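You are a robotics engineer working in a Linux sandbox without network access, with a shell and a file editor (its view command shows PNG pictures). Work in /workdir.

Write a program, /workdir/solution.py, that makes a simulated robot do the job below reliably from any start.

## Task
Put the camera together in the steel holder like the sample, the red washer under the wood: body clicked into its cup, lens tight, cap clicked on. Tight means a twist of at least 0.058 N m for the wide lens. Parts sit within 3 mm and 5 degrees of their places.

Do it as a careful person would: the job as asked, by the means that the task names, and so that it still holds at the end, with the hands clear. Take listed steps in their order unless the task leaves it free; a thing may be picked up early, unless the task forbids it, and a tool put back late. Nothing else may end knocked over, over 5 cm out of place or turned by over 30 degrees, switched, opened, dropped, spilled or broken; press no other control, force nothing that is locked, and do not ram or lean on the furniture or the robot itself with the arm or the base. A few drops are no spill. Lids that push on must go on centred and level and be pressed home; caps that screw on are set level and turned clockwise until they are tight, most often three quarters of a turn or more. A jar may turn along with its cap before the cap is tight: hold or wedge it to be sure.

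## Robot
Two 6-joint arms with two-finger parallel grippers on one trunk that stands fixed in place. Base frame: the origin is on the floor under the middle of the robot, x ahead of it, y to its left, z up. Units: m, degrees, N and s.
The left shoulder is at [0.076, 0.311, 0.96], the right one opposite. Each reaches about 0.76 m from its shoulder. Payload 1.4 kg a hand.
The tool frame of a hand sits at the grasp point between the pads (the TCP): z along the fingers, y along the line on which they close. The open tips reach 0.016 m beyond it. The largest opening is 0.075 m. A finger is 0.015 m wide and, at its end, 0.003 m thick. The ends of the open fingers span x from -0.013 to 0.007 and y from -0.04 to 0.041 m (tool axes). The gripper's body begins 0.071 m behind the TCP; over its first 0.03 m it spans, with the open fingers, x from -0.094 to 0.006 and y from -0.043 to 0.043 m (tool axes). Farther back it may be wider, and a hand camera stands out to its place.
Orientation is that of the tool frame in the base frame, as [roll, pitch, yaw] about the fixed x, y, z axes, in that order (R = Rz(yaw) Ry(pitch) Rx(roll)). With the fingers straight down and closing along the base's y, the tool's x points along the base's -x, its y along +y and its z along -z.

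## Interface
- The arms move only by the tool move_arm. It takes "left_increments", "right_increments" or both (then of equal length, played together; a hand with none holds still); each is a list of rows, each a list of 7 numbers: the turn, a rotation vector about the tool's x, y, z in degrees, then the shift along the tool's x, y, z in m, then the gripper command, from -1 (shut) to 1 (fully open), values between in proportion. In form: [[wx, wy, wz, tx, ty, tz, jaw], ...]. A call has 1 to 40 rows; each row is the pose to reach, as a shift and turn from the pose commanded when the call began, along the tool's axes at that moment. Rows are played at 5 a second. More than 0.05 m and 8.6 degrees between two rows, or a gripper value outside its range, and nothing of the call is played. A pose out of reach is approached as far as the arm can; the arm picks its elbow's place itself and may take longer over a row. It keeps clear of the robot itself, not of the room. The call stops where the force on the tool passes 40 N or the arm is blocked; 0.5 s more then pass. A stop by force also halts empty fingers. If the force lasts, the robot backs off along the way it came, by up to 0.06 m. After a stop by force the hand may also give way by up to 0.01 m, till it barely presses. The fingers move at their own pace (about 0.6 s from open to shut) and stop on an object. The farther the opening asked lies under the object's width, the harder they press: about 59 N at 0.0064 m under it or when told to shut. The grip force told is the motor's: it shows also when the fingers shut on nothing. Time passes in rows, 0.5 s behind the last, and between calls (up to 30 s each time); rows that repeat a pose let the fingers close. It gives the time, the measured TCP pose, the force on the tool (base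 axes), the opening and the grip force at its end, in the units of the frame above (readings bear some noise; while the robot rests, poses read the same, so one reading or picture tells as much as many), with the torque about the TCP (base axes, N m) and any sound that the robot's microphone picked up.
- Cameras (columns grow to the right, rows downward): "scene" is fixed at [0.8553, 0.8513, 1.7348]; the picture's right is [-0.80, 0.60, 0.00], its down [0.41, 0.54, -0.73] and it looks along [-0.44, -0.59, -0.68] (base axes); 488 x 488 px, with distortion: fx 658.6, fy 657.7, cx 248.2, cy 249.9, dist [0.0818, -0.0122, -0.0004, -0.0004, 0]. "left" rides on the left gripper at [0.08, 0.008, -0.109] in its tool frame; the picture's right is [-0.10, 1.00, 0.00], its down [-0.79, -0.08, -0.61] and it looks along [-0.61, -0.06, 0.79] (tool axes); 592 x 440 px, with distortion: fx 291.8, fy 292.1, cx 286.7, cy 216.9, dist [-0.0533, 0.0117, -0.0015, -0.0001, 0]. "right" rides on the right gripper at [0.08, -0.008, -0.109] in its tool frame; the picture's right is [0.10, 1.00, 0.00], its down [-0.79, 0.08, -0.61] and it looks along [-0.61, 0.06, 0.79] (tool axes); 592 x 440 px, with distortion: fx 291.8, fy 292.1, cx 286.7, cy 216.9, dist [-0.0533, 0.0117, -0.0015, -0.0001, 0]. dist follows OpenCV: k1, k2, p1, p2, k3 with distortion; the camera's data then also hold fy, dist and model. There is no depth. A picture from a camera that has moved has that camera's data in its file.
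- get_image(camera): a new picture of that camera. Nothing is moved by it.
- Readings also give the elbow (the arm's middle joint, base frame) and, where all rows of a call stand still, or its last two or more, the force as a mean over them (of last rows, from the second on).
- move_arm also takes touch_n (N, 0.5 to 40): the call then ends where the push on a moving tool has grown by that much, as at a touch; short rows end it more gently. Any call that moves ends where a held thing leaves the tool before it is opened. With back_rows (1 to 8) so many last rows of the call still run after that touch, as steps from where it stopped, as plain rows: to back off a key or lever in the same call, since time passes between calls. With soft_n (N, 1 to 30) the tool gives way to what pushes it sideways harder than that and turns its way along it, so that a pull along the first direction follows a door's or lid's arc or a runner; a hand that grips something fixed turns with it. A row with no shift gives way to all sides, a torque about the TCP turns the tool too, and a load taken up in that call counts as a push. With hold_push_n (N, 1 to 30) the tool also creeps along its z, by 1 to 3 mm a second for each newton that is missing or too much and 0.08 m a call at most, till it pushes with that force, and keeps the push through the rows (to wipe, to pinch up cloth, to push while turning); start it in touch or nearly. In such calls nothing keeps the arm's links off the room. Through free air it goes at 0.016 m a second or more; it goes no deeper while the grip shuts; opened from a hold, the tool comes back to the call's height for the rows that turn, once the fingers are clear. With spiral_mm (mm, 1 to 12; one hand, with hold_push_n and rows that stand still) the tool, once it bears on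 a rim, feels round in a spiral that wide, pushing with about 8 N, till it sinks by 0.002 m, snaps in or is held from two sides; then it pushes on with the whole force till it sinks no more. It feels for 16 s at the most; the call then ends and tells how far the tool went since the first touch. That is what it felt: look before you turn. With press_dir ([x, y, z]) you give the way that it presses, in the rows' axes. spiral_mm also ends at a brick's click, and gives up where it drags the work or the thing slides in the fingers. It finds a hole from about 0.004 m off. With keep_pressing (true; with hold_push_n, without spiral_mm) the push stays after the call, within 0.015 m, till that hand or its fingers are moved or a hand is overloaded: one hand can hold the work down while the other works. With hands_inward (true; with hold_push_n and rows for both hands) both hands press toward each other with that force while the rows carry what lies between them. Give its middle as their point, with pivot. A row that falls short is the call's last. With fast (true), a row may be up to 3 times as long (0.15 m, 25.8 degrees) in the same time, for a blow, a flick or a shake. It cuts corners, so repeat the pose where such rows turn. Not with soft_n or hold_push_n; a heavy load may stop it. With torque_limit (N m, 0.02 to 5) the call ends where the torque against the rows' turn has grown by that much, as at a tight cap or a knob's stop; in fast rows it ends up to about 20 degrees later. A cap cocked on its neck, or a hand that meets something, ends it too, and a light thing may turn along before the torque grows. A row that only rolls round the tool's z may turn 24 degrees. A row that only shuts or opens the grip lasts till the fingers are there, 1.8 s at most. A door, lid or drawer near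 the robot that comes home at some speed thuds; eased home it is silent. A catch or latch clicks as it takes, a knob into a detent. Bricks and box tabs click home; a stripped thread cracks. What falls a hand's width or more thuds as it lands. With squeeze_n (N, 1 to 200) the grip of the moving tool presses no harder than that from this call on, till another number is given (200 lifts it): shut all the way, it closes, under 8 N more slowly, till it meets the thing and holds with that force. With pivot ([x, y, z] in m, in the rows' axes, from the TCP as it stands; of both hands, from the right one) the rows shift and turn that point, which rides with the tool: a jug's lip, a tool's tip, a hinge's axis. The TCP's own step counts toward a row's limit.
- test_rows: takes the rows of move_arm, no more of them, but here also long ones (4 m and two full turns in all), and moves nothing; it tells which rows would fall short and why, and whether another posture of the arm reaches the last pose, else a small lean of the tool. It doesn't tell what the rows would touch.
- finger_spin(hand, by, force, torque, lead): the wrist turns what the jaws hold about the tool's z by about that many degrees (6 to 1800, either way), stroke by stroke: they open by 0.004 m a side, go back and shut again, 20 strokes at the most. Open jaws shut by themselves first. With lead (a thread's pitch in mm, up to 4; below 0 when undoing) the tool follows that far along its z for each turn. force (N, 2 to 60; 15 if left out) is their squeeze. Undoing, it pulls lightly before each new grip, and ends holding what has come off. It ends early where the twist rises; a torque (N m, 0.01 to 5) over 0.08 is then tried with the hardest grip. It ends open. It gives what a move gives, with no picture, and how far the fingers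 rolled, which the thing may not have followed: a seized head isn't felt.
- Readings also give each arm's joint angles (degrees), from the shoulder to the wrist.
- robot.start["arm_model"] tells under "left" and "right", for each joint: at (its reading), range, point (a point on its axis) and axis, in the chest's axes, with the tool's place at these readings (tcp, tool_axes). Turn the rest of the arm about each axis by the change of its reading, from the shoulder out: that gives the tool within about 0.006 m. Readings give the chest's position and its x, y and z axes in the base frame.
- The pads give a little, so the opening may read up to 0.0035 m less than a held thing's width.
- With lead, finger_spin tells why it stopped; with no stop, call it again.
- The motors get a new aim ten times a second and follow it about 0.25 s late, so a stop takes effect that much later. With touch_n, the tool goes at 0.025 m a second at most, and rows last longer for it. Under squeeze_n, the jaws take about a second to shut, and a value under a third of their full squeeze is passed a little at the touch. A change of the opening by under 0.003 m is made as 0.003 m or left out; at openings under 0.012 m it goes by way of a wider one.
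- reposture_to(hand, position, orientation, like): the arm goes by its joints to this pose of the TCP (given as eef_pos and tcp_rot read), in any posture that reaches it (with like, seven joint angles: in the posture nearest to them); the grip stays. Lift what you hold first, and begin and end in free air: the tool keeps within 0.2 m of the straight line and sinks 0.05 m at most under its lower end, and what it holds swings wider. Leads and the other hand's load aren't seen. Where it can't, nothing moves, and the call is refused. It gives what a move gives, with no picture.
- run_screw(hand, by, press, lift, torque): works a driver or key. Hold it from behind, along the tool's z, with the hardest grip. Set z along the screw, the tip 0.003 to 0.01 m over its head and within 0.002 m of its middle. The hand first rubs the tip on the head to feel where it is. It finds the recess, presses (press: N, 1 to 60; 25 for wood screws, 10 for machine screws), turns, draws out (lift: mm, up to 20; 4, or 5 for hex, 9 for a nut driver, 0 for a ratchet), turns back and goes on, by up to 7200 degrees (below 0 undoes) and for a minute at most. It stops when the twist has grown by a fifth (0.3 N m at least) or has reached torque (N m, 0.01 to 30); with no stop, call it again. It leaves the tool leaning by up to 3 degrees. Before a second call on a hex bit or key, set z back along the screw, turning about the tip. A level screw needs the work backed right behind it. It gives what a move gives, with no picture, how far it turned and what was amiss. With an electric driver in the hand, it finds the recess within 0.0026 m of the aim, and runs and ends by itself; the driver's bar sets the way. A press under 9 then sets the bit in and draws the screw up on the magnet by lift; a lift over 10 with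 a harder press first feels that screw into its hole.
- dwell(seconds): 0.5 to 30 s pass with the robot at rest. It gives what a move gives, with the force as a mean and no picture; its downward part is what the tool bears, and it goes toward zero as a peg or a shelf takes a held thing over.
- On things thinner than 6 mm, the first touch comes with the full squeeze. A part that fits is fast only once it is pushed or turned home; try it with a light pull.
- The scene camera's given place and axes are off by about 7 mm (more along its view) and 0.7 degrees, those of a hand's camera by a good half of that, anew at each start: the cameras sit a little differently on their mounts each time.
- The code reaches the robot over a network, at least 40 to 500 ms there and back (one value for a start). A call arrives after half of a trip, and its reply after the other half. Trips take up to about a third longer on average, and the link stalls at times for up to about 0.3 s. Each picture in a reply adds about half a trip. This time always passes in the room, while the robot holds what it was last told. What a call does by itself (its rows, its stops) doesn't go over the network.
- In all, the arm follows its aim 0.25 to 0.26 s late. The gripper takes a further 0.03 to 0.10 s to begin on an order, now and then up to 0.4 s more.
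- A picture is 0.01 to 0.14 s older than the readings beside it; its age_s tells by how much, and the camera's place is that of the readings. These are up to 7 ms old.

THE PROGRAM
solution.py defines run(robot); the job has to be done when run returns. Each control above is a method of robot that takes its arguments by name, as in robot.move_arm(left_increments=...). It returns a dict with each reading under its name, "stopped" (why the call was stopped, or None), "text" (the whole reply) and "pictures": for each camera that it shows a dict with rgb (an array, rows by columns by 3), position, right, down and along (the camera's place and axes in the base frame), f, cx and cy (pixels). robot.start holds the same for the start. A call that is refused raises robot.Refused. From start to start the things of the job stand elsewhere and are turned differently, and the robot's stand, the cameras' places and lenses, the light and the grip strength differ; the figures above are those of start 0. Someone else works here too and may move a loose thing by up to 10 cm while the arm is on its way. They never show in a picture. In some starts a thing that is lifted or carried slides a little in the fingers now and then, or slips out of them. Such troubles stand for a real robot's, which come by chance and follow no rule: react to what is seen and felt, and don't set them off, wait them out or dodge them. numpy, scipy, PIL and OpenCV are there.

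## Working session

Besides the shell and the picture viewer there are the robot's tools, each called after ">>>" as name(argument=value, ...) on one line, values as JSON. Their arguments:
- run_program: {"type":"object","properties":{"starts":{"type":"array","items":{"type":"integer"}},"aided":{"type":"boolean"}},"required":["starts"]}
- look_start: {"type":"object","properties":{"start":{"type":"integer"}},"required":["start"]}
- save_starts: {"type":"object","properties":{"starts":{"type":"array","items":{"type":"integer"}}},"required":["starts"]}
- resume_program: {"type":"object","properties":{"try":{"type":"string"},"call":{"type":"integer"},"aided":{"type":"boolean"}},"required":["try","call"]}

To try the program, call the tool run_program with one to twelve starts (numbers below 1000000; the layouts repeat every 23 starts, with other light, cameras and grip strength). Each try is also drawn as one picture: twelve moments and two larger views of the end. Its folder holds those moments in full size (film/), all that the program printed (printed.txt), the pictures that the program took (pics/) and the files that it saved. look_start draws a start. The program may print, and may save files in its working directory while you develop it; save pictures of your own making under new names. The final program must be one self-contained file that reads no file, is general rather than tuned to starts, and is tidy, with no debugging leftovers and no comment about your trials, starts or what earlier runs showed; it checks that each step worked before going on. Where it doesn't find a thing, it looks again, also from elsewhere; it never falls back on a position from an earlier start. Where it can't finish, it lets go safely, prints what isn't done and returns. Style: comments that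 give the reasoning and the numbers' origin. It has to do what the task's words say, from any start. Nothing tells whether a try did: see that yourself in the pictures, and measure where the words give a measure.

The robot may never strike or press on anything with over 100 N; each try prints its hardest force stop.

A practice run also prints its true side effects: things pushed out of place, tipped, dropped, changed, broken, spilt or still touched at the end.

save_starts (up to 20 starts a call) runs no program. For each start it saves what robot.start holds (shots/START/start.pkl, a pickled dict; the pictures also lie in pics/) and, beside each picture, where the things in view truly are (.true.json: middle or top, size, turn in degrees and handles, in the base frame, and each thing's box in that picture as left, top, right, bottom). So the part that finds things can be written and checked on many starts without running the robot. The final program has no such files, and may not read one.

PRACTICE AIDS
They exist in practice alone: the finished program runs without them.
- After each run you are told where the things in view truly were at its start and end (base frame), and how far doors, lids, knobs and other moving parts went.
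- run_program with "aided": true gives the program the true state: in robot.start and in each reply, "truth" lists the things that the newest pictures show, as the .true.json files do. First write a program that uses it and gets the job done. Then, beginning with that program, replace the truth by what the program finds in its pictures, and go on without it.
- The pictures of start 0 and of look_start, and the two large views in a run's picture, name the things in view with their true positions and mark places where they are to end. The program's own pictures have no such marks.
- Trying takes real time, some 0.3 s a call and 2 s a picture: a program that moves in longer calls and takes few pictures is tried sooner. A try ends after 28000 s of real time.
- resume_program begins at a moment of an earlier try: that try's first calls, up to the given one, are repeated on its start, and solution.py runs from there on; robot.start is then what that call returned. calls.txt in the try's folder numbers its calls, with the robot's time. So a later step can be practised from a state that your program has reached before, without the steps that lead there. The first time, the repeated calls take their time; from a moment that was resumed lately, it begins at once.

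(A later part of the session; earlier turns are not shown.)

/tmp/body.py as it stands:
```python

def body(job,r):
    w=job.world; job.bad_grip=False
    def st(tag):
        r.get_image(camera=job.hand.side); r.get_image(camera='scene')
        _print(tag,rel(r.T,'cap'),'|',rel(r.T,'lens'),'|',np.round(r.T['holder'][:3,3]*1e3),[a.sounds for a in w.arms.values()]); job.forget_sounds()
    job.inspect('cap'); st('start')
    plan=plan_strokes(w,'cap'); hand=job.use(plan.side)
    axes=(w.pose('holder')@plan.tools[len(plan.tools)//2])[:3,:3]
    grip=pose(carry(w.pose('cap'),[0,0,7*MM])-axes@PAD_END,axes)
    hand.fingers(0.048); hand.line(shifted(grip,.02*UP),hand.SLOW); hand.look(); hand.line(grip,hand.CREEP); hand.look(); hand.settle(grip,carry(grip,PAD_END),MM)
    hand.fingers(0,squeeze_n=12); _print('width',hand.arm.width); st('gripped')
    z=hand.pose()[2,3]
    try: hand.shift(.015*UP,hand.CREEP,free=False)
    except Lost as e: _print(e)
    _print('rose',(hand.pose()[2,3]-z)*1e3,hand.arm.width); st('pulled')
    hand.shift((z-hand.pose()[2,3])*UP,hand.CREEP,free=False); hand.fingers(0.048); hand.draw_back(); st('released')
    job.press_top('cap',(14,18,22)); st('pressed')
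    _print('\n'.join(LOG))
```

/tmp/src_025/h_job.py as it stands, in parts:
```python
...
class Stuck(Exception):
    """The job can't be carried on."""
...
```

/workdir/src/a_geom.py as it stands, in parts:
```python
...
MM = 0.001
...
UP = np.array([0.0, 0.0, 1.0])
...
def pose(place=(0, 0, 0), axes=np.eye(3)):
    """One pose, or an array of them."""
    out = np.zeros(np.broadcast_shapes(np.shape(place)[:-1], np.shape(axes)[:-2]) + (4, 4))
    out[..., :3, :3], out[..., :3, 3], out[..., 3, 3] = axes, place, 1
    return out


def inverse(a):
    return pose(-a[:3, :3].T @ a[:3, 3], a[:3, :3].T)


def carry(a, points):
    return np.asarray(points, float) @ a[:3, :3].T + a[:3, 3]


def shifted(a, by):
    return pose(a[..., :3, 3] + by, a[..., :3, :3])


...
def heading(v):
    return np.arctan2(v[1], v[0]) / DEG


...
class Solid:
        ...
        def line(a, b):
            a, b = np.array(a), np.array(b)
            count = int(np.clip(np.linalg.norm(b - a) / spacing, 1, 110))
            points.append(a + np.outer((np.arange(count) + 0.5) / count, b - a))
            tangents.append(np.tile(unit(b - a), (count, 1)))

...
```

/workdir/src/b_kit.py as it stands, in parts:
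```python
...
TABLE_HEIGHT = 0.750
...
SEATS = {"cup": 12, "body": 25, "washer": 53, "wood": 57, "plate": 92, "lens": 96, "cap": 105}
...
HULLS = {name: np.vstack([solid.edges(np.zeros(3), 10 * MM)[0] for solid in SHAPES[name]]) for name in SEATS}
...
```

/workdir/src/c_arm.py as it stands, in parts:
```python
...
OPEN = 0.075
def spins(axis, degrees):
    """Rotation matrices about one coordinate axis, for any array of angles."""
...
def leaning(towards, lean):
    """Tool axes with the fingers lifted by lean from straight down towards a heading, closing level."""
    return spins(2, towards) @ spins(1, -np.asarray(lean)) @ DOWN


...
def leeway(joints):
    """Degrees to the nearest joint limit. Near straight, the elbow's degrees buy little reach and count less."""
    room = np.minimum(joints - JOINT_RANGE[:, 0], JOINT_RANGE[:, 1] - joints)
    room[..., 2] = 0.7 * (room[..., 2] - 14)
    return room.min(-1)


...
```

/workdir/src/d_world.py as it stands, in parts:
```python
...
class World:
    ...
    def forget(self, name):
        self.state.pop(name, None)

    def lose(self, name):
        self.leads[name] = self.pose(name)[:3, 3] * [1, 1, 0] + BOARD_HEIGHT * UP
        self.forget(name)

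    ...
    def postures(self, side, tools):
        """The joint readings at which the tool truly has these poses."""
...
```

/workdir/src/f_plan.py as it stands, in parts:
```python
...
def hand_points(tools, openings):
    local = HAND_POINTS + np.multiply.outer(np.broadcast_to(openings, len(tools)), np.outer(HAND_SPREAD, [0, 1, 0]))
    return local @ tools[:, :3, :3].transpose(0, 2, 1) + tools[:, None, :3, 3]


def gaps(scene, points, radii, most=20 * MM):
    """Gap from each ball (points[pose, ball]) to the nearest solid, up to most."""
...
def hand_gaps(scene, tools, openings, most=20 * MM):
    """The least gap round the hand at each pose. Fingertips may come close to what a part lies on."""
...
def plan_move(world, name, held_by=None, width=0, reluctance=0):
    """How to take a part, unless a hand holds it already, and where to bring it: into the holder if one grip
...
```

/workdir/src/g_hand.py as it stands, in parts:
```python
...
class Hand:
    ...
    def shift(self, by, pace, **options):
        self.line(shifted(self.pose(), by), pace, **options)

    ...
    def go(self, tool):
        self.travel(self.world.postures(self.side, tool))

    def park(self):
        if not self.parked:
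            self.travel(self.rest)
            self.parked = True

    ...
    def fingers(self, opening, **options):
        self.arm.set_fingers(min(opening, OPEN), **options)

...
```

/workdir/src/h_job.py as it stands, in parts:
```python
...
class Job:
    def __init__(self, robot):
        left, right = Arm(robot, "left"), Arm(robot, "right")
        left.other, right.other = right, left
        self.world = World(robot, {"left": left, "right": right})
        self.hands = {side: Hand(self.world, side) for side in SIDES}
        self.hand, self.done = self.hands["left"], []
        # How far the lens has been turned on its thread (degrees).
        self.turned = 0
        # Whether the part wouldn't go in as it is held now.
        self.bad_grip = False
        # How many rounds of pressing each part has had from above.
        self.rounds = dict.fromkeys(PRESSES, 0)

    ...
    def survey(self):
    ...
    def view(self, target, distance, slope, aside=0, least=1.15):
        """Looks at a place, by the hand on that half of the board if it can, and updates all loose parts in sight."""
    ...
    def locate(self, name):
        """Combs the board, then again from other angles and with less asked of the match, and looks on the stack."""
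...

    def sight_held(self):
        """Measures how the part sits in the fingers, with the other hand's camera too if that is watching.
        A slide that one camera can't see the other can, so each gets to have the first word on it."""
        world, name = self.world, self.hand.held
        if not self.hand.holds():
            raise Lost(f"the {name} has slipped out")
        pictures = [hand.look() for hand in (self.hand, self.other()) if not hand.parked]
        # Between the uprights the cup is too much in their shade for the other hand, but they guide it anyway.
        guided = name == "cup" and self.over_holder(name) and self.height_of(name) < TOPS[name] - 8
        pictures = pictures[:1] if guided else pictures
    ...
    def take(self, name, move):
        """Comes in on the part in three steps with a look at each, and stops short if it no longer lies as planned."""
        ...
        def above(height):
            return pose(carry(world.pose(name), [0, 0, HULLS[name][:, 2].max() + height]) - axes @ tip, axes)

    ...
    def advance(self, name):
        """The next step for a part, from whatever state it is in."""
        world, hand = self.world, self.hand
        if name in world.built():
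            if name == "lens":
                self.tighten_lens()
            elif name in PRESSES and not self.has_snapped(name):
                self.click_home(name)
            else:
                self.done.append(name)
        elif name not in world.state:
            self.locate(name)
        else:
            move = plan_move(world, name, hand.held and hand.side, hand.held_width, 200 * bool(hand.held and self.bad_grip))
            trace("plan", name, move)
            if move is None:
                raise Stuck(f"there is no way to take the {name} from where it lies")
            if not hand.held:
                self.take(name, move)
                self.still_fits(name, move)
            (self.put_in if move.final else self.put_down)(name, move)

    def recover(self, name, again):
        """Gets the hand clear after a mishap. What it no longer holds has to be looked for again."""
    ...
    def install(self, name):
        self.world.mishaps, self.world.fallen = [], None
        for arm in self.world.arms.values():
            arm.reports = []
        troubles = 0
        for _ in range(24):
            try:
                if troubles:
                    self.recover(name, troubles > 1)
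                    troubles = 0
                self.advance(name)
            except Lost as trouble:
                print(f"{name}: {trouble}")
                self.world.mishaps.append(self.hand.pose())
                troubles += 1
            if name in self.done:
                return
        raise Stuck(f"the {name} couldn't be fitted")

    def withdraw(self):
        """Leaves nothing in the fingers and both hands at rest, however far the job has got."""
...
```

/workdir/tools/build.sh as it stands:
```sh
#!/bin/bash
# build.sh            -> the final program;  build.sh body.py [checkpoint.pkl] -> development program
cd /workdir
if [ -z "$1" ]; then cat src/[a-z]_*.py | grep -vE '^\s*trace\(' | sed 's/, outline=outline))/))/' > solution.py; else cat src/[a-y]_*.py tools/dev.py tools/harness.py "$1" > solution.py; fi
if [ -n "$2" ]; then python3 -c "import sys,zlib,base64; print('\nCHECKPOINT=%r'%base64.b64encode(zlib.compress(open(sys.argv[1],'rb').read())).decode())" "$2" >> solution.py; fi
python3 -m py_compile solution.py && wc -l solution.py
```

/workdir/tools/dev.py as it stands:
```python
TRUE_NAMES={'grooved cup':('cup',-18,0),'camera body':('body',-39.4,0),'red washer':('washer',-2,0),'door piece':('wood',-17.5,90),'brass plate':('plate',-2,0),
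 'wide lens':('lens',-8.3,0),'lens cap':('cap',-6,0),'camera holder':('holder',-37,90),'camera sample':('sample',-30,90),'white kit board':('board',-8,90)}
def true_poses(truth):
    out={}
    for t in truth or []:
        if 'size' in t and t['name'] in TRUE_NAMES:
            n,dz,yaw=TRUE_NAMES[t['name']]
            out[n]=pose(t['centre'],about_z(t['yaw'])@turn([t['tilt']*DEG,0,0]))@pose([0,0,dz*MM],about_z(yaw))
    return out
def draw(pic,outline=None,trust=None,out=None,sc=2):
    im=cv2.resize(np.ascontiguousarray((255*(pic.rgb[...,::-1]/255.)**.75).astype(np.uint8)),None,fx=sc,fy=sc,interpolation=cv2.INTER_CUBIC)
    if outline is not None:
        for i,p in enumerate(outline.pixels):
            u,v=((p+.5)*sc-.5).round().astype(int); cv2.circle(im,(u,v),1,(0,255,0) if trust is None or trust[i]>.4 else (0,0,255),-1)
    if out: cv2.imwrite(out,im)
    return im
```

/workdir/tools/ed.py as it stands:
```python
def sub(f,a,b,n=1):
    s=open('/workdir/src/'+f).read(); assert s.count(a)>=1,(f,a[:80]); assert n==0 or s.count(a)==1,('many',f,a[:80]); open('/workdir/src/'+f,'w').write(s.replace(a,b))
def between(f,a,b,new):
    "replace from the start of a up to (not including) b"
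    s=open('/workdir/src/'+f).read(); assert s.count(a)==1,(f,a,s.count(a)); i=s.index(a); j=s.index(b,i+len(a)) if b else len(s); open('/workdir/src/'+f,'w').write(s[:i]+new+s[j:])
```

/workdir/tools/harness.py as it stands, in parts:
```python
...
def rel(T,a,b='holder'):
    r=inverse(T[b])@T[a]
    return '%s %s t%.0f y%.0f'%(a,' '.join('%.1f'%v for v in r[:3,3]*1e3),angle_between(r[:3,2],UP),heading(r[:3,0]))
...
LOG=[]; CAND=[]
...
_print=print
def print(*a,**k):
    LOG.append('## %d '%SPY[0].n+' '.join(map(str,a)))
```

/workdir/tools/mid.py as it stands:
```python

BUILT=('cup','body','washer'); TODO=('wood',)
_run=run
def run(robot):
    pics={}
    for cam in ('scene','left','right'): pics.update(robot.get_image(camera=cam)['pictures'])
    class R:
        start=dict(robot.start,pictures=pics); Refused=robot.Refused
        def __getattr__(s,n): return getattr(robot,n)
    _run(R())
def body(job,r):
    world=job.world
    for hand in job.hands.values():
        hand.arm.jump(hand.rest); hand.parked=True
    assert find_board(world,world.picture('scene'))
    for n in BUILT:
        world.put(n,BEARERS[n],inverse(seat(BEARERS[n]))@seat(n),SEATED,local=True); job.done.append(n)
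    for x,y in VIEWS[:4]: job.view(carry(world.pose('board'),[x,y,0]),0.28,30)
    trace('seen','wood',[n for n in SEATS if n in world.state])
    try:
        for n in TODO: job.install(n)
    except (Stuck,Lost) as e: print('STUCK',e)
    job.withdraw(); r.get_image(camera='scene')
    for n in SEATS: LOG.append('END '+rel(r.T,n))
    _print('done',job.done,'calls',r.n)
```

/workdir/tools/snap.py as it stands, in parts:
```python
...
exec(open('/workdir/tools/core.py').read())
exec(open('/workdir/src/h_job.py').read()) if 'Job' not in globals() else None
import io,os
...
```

```bash
cd /workdir; cat > tools/fartest.py <<'EOF'
def drop_far(job,r,name,rng):
    world=job.world
    for _ in range(4):
        try:
            if name not in world.state: job.locate(name)
            job.take(name,plan_move(world,name)); break
        except Lost as e: print('harness',e); job.recover(name,False)
    hand=job.hand; board=world.pose('board')
    scene=world.scene([name]); best=None
    for i in range(3000):
        spot=carry(board,[rng.uniform(.15,.175)+(.02 if name=='wood' else 0),rng.uniform(-.13,.13),0])
        axes=leaning(heading(spot-hand.arm.base)+rng.uniform(-40,40),rng.uniform(10,60))@spins(2,rng.uniform(-40,40))
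        pts=carry(pose(np.zeros(3),axes)@world.state[name],HULLS[name])
        at=spot-pts.mean(0); at[2]=TABLE_HEIGHT+0.02-pts[:,2].min()
        tool=pose(at,axes)
        if leeway(world.postures(hand.side,np.array([tool,shifted(tool,.03*UP)]))).min()<4: continue
        if hand_gaps(scene,tool[None],OPEN)[0]<8*MM or hand_points(tool[None],OPEN)[0][:,2].min()<TABLE_HEIGHT+.015: continue
        if gaps(scene,(pts+at)[None],0).min()<8*MM or carry(inverse(board),pts+at)[:,0].min()<.13: continue
        best=tool; break
    if best is None: print('harness: no far spot for',name); return
    hand.go(shifted(best,.03*UP)); hand.line(best,hand.SLOW)
    hand.fingers(OPEN); hand.held=None; hand.arm.load=0
    hand.shift(.03*UP,hand.SLOW); hand.park(); r.get_image(camera='scene')
    world.forget(name); world.leads[name]=world.pose('holder')[:3,3]
    print('harness dropped',rel(r.T,name))
    return True
def body(job,r):
    world=job.world; rng=np.random.default_rng(int(abs(job.hands['left'].arm.joints.sum())*10))
    try:
        job.survey()
        for name in ('cup','body','washer','wood','plate'):
            if name in ('body','wood','plate') and drop_far(job,r,name,rng):
                world.fallen=name; job.locate(name)
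            job.install(name)
    except (Stuck,Lost) as e: print('STUCK',e)
    job.withdraw(); r.get_image(camera='scene')
    for n in SEATS: LOG.append('END '+rel(r.T,n))
    _print('done',job.done,'calls',r.n)
EOF
tools/build.sh tools/fartest.py
```

```text
2368 solution.py
```

>>> run_program(starts=[8,11,13,0], aided=true)

```text
start 8: the program ran to its end; ended at 1351 s after 480 calls; force stops 0; side effects: none; picture: runs/069_start8/film.png
truly, at the start (base frame, m): grooved cup middle [0.455, 0.204, 0.776], turned 47.0 degrees; red washer middle [0.39, 0.115, 0.767], turned -90.0 degrees; door piece middle [0.383, -0.24, 0.775], turned -90.0 degrees; brass plate middle [0.485, 0.12, 0.767], turned -90.0 degrees; camera body middle [0.386, 0.179, 0.772], turned -160.0 degrees; wide lens middle [0.322, -0.141, 0.766], turned 43.0 degrees; lens cap middle [0.322, -0.314, 0.764], turned -165.0 degrees; camera sample middle [0.493, -0.28, 0.788], turned -90.0 degrees; white kit board middle [0.445, -0.09, 0.766], turned -90.0 degrees; camera holder middle [0.505, -0.09, 0.795], turned -90.0 degrees; left mouse button middle [0.587, 0.319, 0.763], turned to -0.0 degrees (shut 0.0, open 2.0); left control key middle [0.604, 0.508, 0.759], slid to -0.0 (shut 0.0, open 0.002); function key middle [0.612, 0.491, 0.759], slid to -0.0 (shut 0.0, open 0.002); right mouse button middle [0.607, 0.332, 0.763], turned to -0.0 degrees (shut 0.0, open 2.0); menu key middle [0.62, 0.474, 0.759], slid to -0.0 (shut 0.0, open 0.002); left alt key middle [0.629, 0.454, 0.759], slid to -0.0 (shut 0.0, open 0.002)
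truly, at the end (base frame, m): grooved cup middle [0.505, -0.09, 0.788], turned -15.0 degrees; door piece middle [0.505, -0.09, 0.833], turned -90.0 degrees; brass plate middle [0.505, -0.09, 0.852], turned -68.0 degrees; camera body middle [0.505, -0.09, 0.823], turned 90.0 degrees; wide lens middle [0.322, -0.141, 0.766], turned 43.0 degrees; lens cap middle [0.322, -0.314, 0.764], turned -165.0 degrees; camera sample middle [0.493, -0.28, 0.788], turned -90.0 degrees; left mouse button middle [0.587, 0.319, 0.763], turned to -0.0 degrees (shut 0.0, open 2.0); computer mouse middle [0.612, 0.3, 0.762], turned 120.0 degrees
truly, parts that move: left mouse button turns from 0 (shut) to 2 (open) degrees: -0 at the start, -0 to -0 on the way, -0 at the end; left control key slides from 0 (shut) to 2 (open) mm: -0 at the start, -0 to -0 on the way, -0 at the end; function key slides from 0 (shut) to 2 (open) mm: -0 at the start, -0 to -0 on the way, -0 at the end; right mouse button turns from 0 (shut) to 2 (open) degrees: -0 at the start, -0 to -0 on the way, -0 at the end; menu key slides from 0 (shut) to 2 (open) mm: -0 at the start, -0 to -0 on the way, -0 at the end; left alt key slides from 0 (shut) to 2 (open) mm: -0 at the start, -0 to -0 on the way, -0 at the end; left shift key slides from 0 (shut) to 2 (open) mm: -0 at the start, -0 to -0 on the way, -0 at the end; letter z key slides from 0 (shut) to 2 (open) mm: -0 at the start, -0 to -0 on the way, -0 at the end
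done ['cup', 'body', 'washer', 'wood', 'plate'] calls 480

start 11: the program ran to its end; ended at 1165 s after 375 calls; force stops 0; side effects: none; picture: runs/069_start11/film.png
truly, at the start (base frame, m): grooved cup middle [0.464, 0.348, 0.776], turned 12.0 degrees; red washer middle [0.39, 0.265, 0.767], turned -90.0 degrees; door piece middle [0.372, -0.15, 0.775], turned -104.0 degrees; brass plate middle [0.485, 0.27, 0.767], turned -90.0 degrees; camera body middle [0.532, 0.188, 0.772], turned 25.0 degrees; wide lens middle [0.387, -0.019, 0.766], turned -105.0 degrees; lens cap middle [0.331, 0.115, 0.764], turned -151.0 degrees; white kit board middle [0.445, 0.06, 0.766], turned -90.0 degrees; camera sample middle [0.493, -0.13, 0.788], turned -90.0 degrees; camera holder middle [0.505, 0.06, 0.795], turned -90.0 degrees; left mouse button middle [0.587, 0.469, 0.763], turned to -0.0 degrees (shut 0.0, open 2.0); computer mouse middle [0.612, 0.45, 0.762], turned 120.0 degrees; right mouse button middle [0.607, 0.482, 0.763], turned to -0.0 degrees (shut 0.0, open 2.0)
truly, at the end (base frame, m): grooved cup middle [0.505, 0.061, 0.788], turned 17.0 degrees; door piece middle [0.505, 0.061, 0.833], turned -90.0 degrees; brass plate middle [0.602, 0.141, 0.752], turned -33.0 degrees; camera body middle [0.505, 0.061, 0.823], turned -92.0 degrees; wide lens middle [0.387, -0.019, 0.766], turned -105.0 degrees; lens cap middle [0.331, 0.115, 0.764], turned -151.0 degrees; left mouse button middle [0.587, 0.469, 0.763], turned to -0.0 degrees (shut 0.0, open 2.0); right mouse button middle [0.607, 0.482, 0.763], turned to -0.0 degrees (shut 0.0, open 2.0); computer mouse middle [0.612, 0.45, 0.762], turned 120.0 degrees; memory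 card middle [0.614, -0.511, 0.752], turned -75.0 degrees; parts tray middle [0.615, -0.51, 0.755], turned -90.0 degrees; camera sample middle [0.493, -0.13, 0.788], turned -90.0 degrees
truly, parts that move: left mouse button turns from 0 (shut) to 2 (open) degrees: -0 at the start, -0 to -0 on the way, -0 at the end; right mouse button turns from 0 (shut) to 2 (open) degrees: -0 at the start, -0 to -0 on the way, -0 at the end; camera antenna turns from 0 (shut) to 90 (open) degrees: 1.3 at the start, 1.3 to 1.3 on the way, 1.3 at the end; down arrow key slides from 0 (shut) to 2 (open) mm: -0 at the start, -0 to -0 on the way, -0 at the end; focus ring turns from 0 (shut) to 120 (open) degrees: 60 at the start, 60 to 60 on the way, 60 at the end; power bank button slides from 0 (shut) to 2 (open) mm: -0 at the start, -0 to -0 on the way, -0 at the end; right arrow key slides from 0 (shut) to 2 (open) mm: -0 at the start, -0 to -0 on the way, -0 at the end; up arrow key slides from 0 (shut) to 2 (open) mm: -0 at the start, -0 to -0 on the way, -0 at the end
done ['cup', 'body', 'washer', 'wood'] calls 375

start 13: the program ran to its end; ended at 1290 s after 455 calls; force stops 0; side effects: none; picture: runs/069_start13/film.png
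truly, at the start (base frame, m): grooved cup middle [0.437, -0.079, 0.776], turned 178.0 degrees; red washer middle [0.39, 0.215, 0.767], turned -90.0 degrees; door piece middle [0.347, -0.164, 0.775], turned 74.0 degrees; brass plate middle [0.485, 0.22, 0.767], turned -90.0 degrees; camera body middle [0.351, 0.031, 0.772], turned 97.0 degrees; wide lens middle [0.485, 0.302, 0.766], turned 81.0 degrees; lens cap middle [0.431, -0.017, 0.764], turned -95.0 degrees; camera sample middle [0.493, -0.18, 0.788], turned -90.0 degrees; white kit board middle [0.445, 0.01, 0.766], turned -90.0 degrees; camera holder middle [0.505, 0.01, 0.795], turned -90.0 degrees; left mouse button middle [0.587, 0.419, 0.763], turned to -0.0 degrees (shut 0.0, open 2.0); right mouse button middle [0.607, 0.432, 0.763], turned to -0.0 degrees (shut 0.0, open 2.0); computer mouse middle [0.612, 0.4, 0.762], turned 120.0 degrees; power bank middle [0.671, -0.356, 0.761], turned -20.0 degrees; left alt key middle [0.629, 0.554, 0.759], slid to -0.0 (shut 0.0, open 0.002); space key middle [0.655, 0.5, 0.759], slid to -0.0 (shut 0.0, open 0.002)
truly, at the end (base frame, m): grooved cup middle [0.505, 0.01, 0.788], turned -132.0 degrees; door piece middle [0.506, 0.01, 0.833], turned 90.0 degrees; brass plate middle [0.505, 0.011, 0.852], turned -57.0 degrees; camera body middle [0.505, 0.01, 0.823], turned 90.0 degrees; wide lens middle [0.485, 0.302, 0.766], turned 81.0 degrees; lens cap middle [0.431, -0.017, 0.764], turned -95.0 degrees; camera sample middle [0.493, -0.18, 0.788], turned -90.0 degrees; memory card middle [0.614, -0.561, 0.752], turned -75.0 degrees; parts tray middle [0.615, -0.56, 0.755], turned -90.0 degrees
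truly, parts that move: left mouse button turns from 0 (shut) to 2 (open) degrees: -0 at the start, -0 to -0 on the way, -0 at the end; right mouse button turns from 0 (shut) to 2 (open) degrees: -0 at the start, -0 to -0 on the way, -0 at the end; left alt key slides from 0 (shut) to 2 (open) mm: -0 at the start, -0 to -0 on the way, -0 at the end; space key slides from 0 (shut) to 2 (open) mm: -0 at the start, -0 to -0 on the way, -0 at the end; down arrow key slides from 0 (shut) to 2 (open) mm: -0 at the start, -0 to -0 on the way, -0 at the end; left arrow key slides from 0 (shut) to 2 (open) mm: -0 at the start, -0 to -0 on the way, -0 at the end; scroll wheel turns from 0 (shut) to 360 (open) degrees: -0 at the start, -0 to -0 on the way, -0 at the end; camera antenna turns from 0 (shut) to 90 (open) degrees: 1.3 at the start, 1.3 to 1.3 on the way, 1.3 at the end
done ['cup', 'body', 'washer', 'wood', 'plate'] calls 455

start 0: the program ran to its end; ended at 1530 s after 456 calls; force stops 0; side effects: none; picture: runs/069_start0/film.png
truly, at the start (base frame, m): grooved cup middle [0.42, 0.341, 0.766], turned -3.0 degrees; red washer middle [0.44, 0.215, 0.767], turned -90.0 degrees; door piece middle [0.41, -0.232, 0.775], turned -95.0 degrees; brass plate middle [0.535, 0.22, 0.767], turned -90.0 degrees; camera body middle [0.395, 0.112, 0.772], turned -109.0 degrees; wide lens middle [0.481, 0.032, 0.766], turned -109.0 degrees; lens cap middle [0.364, -0.115, 0.762], turned 76.0 degrees; white kit board middle [0.495, 0.01, 0.766], turned -90.0 degrees; camera sample middle [0.543, -0.18, 0.788], turned -90.0 degrees; camera holder middle [0.555, 0.01, 0.795], turned -90.0 degrees; left mouse button middle [0.637, 0.419, 0.763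], turned to -0.0 degrees (shut 0.0, open 2.0)
truly, at the end (base frame, m): grooved cup middle [0.555, 0.01, 0.788], turned -49.0 degrees; door piece middle [0.555, 0.01, 0.833], turned -90.0 degrees; brass plate middle [0.555, 0.01, 0.852], turned -31.0 degrees; camera body middle [0.555, 0.01, 0.823], turned -90.0 degrees; wide lens middle [0.481, 0.032, 0.766], turned -109.0 degrees; lens cap middle [0.364, -0.115, 0.762], turned 76.0 degrees; camera sample middle [0.543, -0.18, 0.788], turned -90.0 degrees
truly, parts that move: left mouse button turns from 0 (shut) to 2 (open) degrees: -0 at the start, -0 to -0 on the way, -0 at the end; right mouse button turns from 0 (shut) to 2 (open) degrees: -0 at the start, -0 to -0 on the way, -0 at the end; camera antenna turns from 0 (shut) to 90 (open) degrees: 1.3 at the start, 1.3 to 1.3 on the way, 1.3 at the end; left arrow key slides from 0 (shut) to 2 (open) mm: -0 at the start, -0 to -0 on the way, -0 at the end; right control key slides from 0 (shut) to 2 (open) mm: -0 at the start, -0 to -0 on the way, -0 at the end; right alt key slides from 0 (shut) to 2 (open) mm: -0 at the start, -0 to -0 on the way, -0 at the end; scroll wheel turns from 0 (shut) to 360 (open) degrees: -0 at the start, -0 to -0 on the way, -0 at the end; focus ring turns from 0 (shut) to 120 (open) degrees: 60 at the start, 60 to 60 on the way, 60 at the end
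done ['cup', 'body', 'washer', 'wood', 'plate'] calls 456
```

```bash
cd /workdir; cp solution.py /tmp/dev.py; cp keep/sol_066.py solution.py; for s in 8 11 13 0; do echo == $s; grep -E '^##|plan|Traceback|Error' runs/069_start$s/trace.txt | cut -c1-130; done
```

```text
== 8
13 plan cup right final c1.3 w31 take(h53 l45) put(h-0 l45)
## 33 cup: the cup has slid in the fingers
37 plan cup right final c5.0 w30 take(h-0 l45) put(h0 l44)
## 113 harness dropped body 127.1 19.6 13.8 t100 y58
117 plan body right relay c14.2 w20 take(h43 l37) put(h101 l39)
137 plan body left final c0.8 w22 take(h-120 l29) put(h0 l70)
237 plan washer right final c1.3 w38 take(h67 l35) put(h15 l35)
## 289 harness dropped wood 132.0 -67.0 -8.5 t0 y-64
313 plan wood right final c2.3 w50 take(h26 l29) put(h91 l30)
## 377 harness dropped plate 107.0 -90.0 -8.0 t0 y-120
379 plan plate right final c2.9 w46 take(h-0 l34) put(h15 l34)
## 388 plate: stopped in row 11 (right hand): the held thing left the tool; the commanded pose is now the measured one
413 plan plate right final c4.4 w46 take(h23 l25) put(h30 l24)
## 421 plate: stopped in row 10 (right hand): the held thing left the tool; the commanded pose is now the measured one
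448 plan plate right final c5.1 w46 take(h-0 l35) put(h38 l35)
== 11
20 plan cup left final c0.9 w31 take(h73 l25) put(h0 l25)
## 22 cup: the cup lies otherwise than was thought
25 plan cup left final c0.9 w31 take(h2 l25) put(h0 l25)
## 123 harness dropped body 108.7 119.8 13.8 t100 y35
126 plan body left relay c9.8 w20 take(h-34 l23) put(h-65 l23)
147 plan body left final c0.7 w22 take(h60 l33) put(h0 l65)
237 plan washer left final c1.3 w38 take(h-82 l35) put(h-45 l35)
## 289 harness dropped wood 120.0 80.0 -8.5 t0 y30
292 plan wood left final c0.9 w50 take(h-60 l40) put(h-90 l40)
## 305 wood: stopped in row 5 (left hand): the held thing left the tool; the commanded pose is now the measured one
322 plan wood left final c2.9 w50 take(h-61 l40) put(h-90 l40)
## 368 STUCK stopped in row 13 (left hand): the held thing left the tool; the commanded pose is now the measured one
== 13
17 plan cup left final c1.1 w31 take(h-59 l40) put(h-0 l40)
## 108 harness dropped body 119.1 82.0 13.8 t100 y-12
113 plan body left relay c9.6 w20 take(h-59 l37) put(h-94 l39)
130 plan body left final c0.9 w22 take(h75 l29) put(h-0 l70)
223 plan washer right final c1.4 w38 take(h44 l50) put(h-1 l50)
## 286 harness dropped wood 136.0 129.0 -8.5 t0 y-99
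326 plan wood left final c1.1 w50 take(h-10 l39) put(h-91 l40)
## 385 harness dropped plate 100.0 86.0 -8.0 t0 y-75
413 plan plate left final c3.0 w46 take(h-38 l44) put(h-15 l44)
== 0
12 plan cup left relay c10.7 w31 take(h115 l0) put(h-163 l0)
31 plan cup left final c1.6 w31 take(h88 l31) put(h-0 l60)
## 104 harness dropped body 118.0 -109.8 13.8 t100 y-180
107 plan body right relay c12.2 w20 take(h51 l44) put(h45 l45)
126 plan body left final c0.7 w22 take(h-105 l28) put(h0 l70)
219 plan washer left final c1.3 w38 take(h-82 l51) put(h-38 l50)
## 269 harness dropped wood 127.0 84.0 -8.5 t0 y41
320 plan wood left final c6.3 w50 take(h-50 l50) put(h-91 l50)
## 343 wood: the wood has slid in the fingers
347 plan wood left final c7.2 w50 take(h-92 l49) put(h-90 l50)
## 406 harness dropped plate 100.0 118.0 -8.0 t0 y-24
420 plan plate left final c3.2 w46 take(h-23 l45) put(h-31 l45)
```

```bash
cd /workdir; python3 - <<'EOF'
exec(open('/workdir/tools/ed.py').read())
sub('h_job.py','''            if move is None:
                raise Stuck(f"there is no way to take the {name} from where it lies")
            if not hand.held:
''','''            if move is None:
                self.look_again(name)
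                return
            if not hand.held:
''')
sub('h_job.py','''    def sight_held(self):
''','''    def look_again(self, name):
        """A part for which no grip is found may lie otherwise than it seemed, so it is looked at from each side."""
        if self.hand.held or not self.asides:
            raise Stuck(f"there is no way to bring the {name} from where it is")
        target = self.world.pose(name)[:3, 3]
        self.world.lose(name)
        self.view(target, 0.22, 35, self.asides.pop())

    def sight_held(self):
''')
sub('h_job.py','''        # How many rounds of pressing each part has had from above.
''','''        # The directions (degrees) from which the part hasn't had a second look yet.
        self.asides = []
        # How many rounds of pressing each part has had from above.
''')
sub('h_job.py','''        self.world.mishaps, self.world.fallen = [], None
''','''        self.world.mishaps, self.world.fallen, self.asides = [], None, [0, -30, 30]
''')
EOF
sed -e "s/^BUILT=.*/BUILT=('cup',); TODO=('body',)/" tools/mid.py > /tmp/mid267.py; tools/build.sh /tmp/mid267.py
```

```text
2366 solution.py
```

>>> resume_program(try="067_start267", call=201, aided=true)

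```text
start 267: the program ran to its end; ended at 796 s after 116 calls; force stops 0; side effects: none; picture: runs/070_start267/film.png
truly, at the start (base frame, m): grooved cup middle [0.421, 0.101, 0.776], turned 9.0 degrees; red washer middle [0.49, 0.265, 0.767], turned -90.0 degrees; door piece middle [0.447, -0.165, 0.775], turned -138.0 degrees; brass plate middle [0.585, 0.27, 0.767], turned -90.0 degrees; camera body middle [0.589, 0.348, 0.772], turned 155.0 degrees; wide lens middle [0.527, 0.179, 0.766], turned 150.0 degrees; lens cap middle [0.412, 0.199, 0.761], turned -69.0 degrees; white kit board middle [0.545, 0.06, 0.766], turned -90.0 degrees; camera sample middle [0.593, -0.13, 0.788], turned -90.0 degrees; camera holder middle [0.605, 0.06, 0.795], turned -90.0 degrees
truly, at the end (base frame, m): grooved cup middle [0.605, 0.06, 0.788], turned -31.0 degrees; red washer middle [0.49, 0.265, 0.767], turned -90.0 degrees; door piece middle [0.447, -0.165, 0.775], turned -138.0 degrees; brass plate middle [0.585, 0.27, 0.767], turned -90.0 degrees; camera body middle [0.605, 0.06, 0.823], turned -91.0 degrees; wide lens middle [0.527, 0.179, 0.766], turned 150.0 degrees; lens cap middle [0.411, 0.199, 0.761], turned -70.0 degrees
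truly, parts that move: left mouse button turns from 0 (shut) to 2 (open) degrees: -0 at the start, -0 to -0 on the way, -0 at the end; right mouse button turns from 0 (shut) to 2 (open) degrees: -0 at the start, -0 to -0 on the way, -0 at the end; left arrow key slides from 0 (shut) to 2 (open) mm: -0 at the start, -0 to -0 on the way, -0 at the end; right control key slides from 0 (shut) to 2 (open) mm: -0 at the start, -0 to -0 on the way, -0 at the end; right arrow key slides from 0 (shut) to 2 (open) mm: -0 at the start, -0 to -0 on the way, -0 at the end; right alt key slides from 0 (shut) to 2 (open) mm: -0 at the start, -0 to -0 on the way, -0 at the end; slash key slides from 0 (shut) to 2 (open) mm: -0 at the start, -0 to -0 on the way, -0 at the end; right shift key slides from 0 (shut) to 2 (open) mm: -0 at the start, -0 to -0 on the way, -0 at the end
done ['cup', 'body'] calls 113
```

```bash
cd /workdir; grep -E '^##|plan|Traceback|Error' runs/070_start267/trace.txt | cut -c1-130; tools/build.sh; diff keep/sol_066.py solution.py; cp solution.py keep/sol_071.py; rm -rf keep/src_071; cp -r src keep/src_071; awk '{ if (length($0)>140) c++ } END {print c+0, "long lines"}' solution.py; python3 -m pyflakes solution.py 2>/dev/null | head
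```

```text
20 plan body left relay c11.3 w20 take(h-10 l39) put(h-52 l40)
37 plan body left final c0.7 w22 take(h46 l32) put(h0 l65)
## 46 body: stopped in row 11 (left hand): the held thing left the tool; the commanded pose is now the measured one
53 plan body left final c2.2 w22 take(h20 l42) put(h20 l60)
2249 solution.py
1249,1251d1248
< # Desk things that aren't modelled stand beyond the board's far edge and ends: the hand keeps 45 mm over the table there.
< BEYOND_BOARD = [Solid("table", -8, 37, hx=150, hy=600, at=(290, 0)), Solid("table", -8, 80, hx=100, hy=600, at=(350, 0)),
<                 Solid("table", -8, 37, hx=300, hy=100, at=(150, 490)), Solid("table", -8, 37, hx=300, hy=100, at=(150, -490))]
1272a1270,1271
>     """The known things and the table. Desk things that aren't modelled stand beyond the board's far edge and ends,
>     so the hand keeps 45 mm over the table there: from 15 and 90 mm out, or from 25 mm past a part that has got so far."""
1274,1275c1273,1279
<     table = Solid("table", -50, -8, hx=900, hy=900)
<     return world.scene(without) + [("table", solid, board @ solid.frame) for solid in BEYOND_BOARD + [table]]
---
>     lying = [carry(world.state[name], HULLS[name]) / MM for name in SEATS if name in world.state and world.parent[name] == "board"]
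>     points = np.vstack([(115, -365, 0), (115, 365, 0), *lying])
>     (_, right, _), (far, left, _) = points.min(0) - 25, points.max(0) + 25
>     table = [Solid("table", -50, -8, hx=900, hy=900), Solid("table", -8, 37, hx=150, hy=600, at=(far + 150, 0)),
>              Solid("table", -8, 80, hx=100, hy=600, at=(far + 210, 0)),
>              *(Solid("table", -8, 37, hx=300, hy=100, at=(150, y)) for y in (left + 100, right - 100))]
>     return world.scene(without) + [("table", solid, board @ solid.frame) for solid in table]
1700a1705,1706
>         # The directions (degrees) from which the part hasn't had a second look yet.
>         self.asides = []
1766a1773,1780
>     def look_again(self, name):
>         """A part for which no grip is found may lie otherwise than it seemed, so it is looked at from each side."""
>         if self.hand.held or not self.asides:
>             raise Stuck(f"there is no way to bring the {name} from where it is")
>         target = self.world.pose(name)[:3, 3]
>         self.world.lose(name)
>         self.view(target, 0.22, 35, self.asides.pop())
> 
2157c2171,2172
<                 raise Stuck(f"there is no way to take the {name} from where it lies")
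---
>                 self.look_again(name)
>                 return
2191c2206
<         self.world.mishaps, self.world.fallen = [], None
---
>         self.world.mishaps, self.world.fallen, self.asides = [], None, [0, -30, 30]
1 long lines
```

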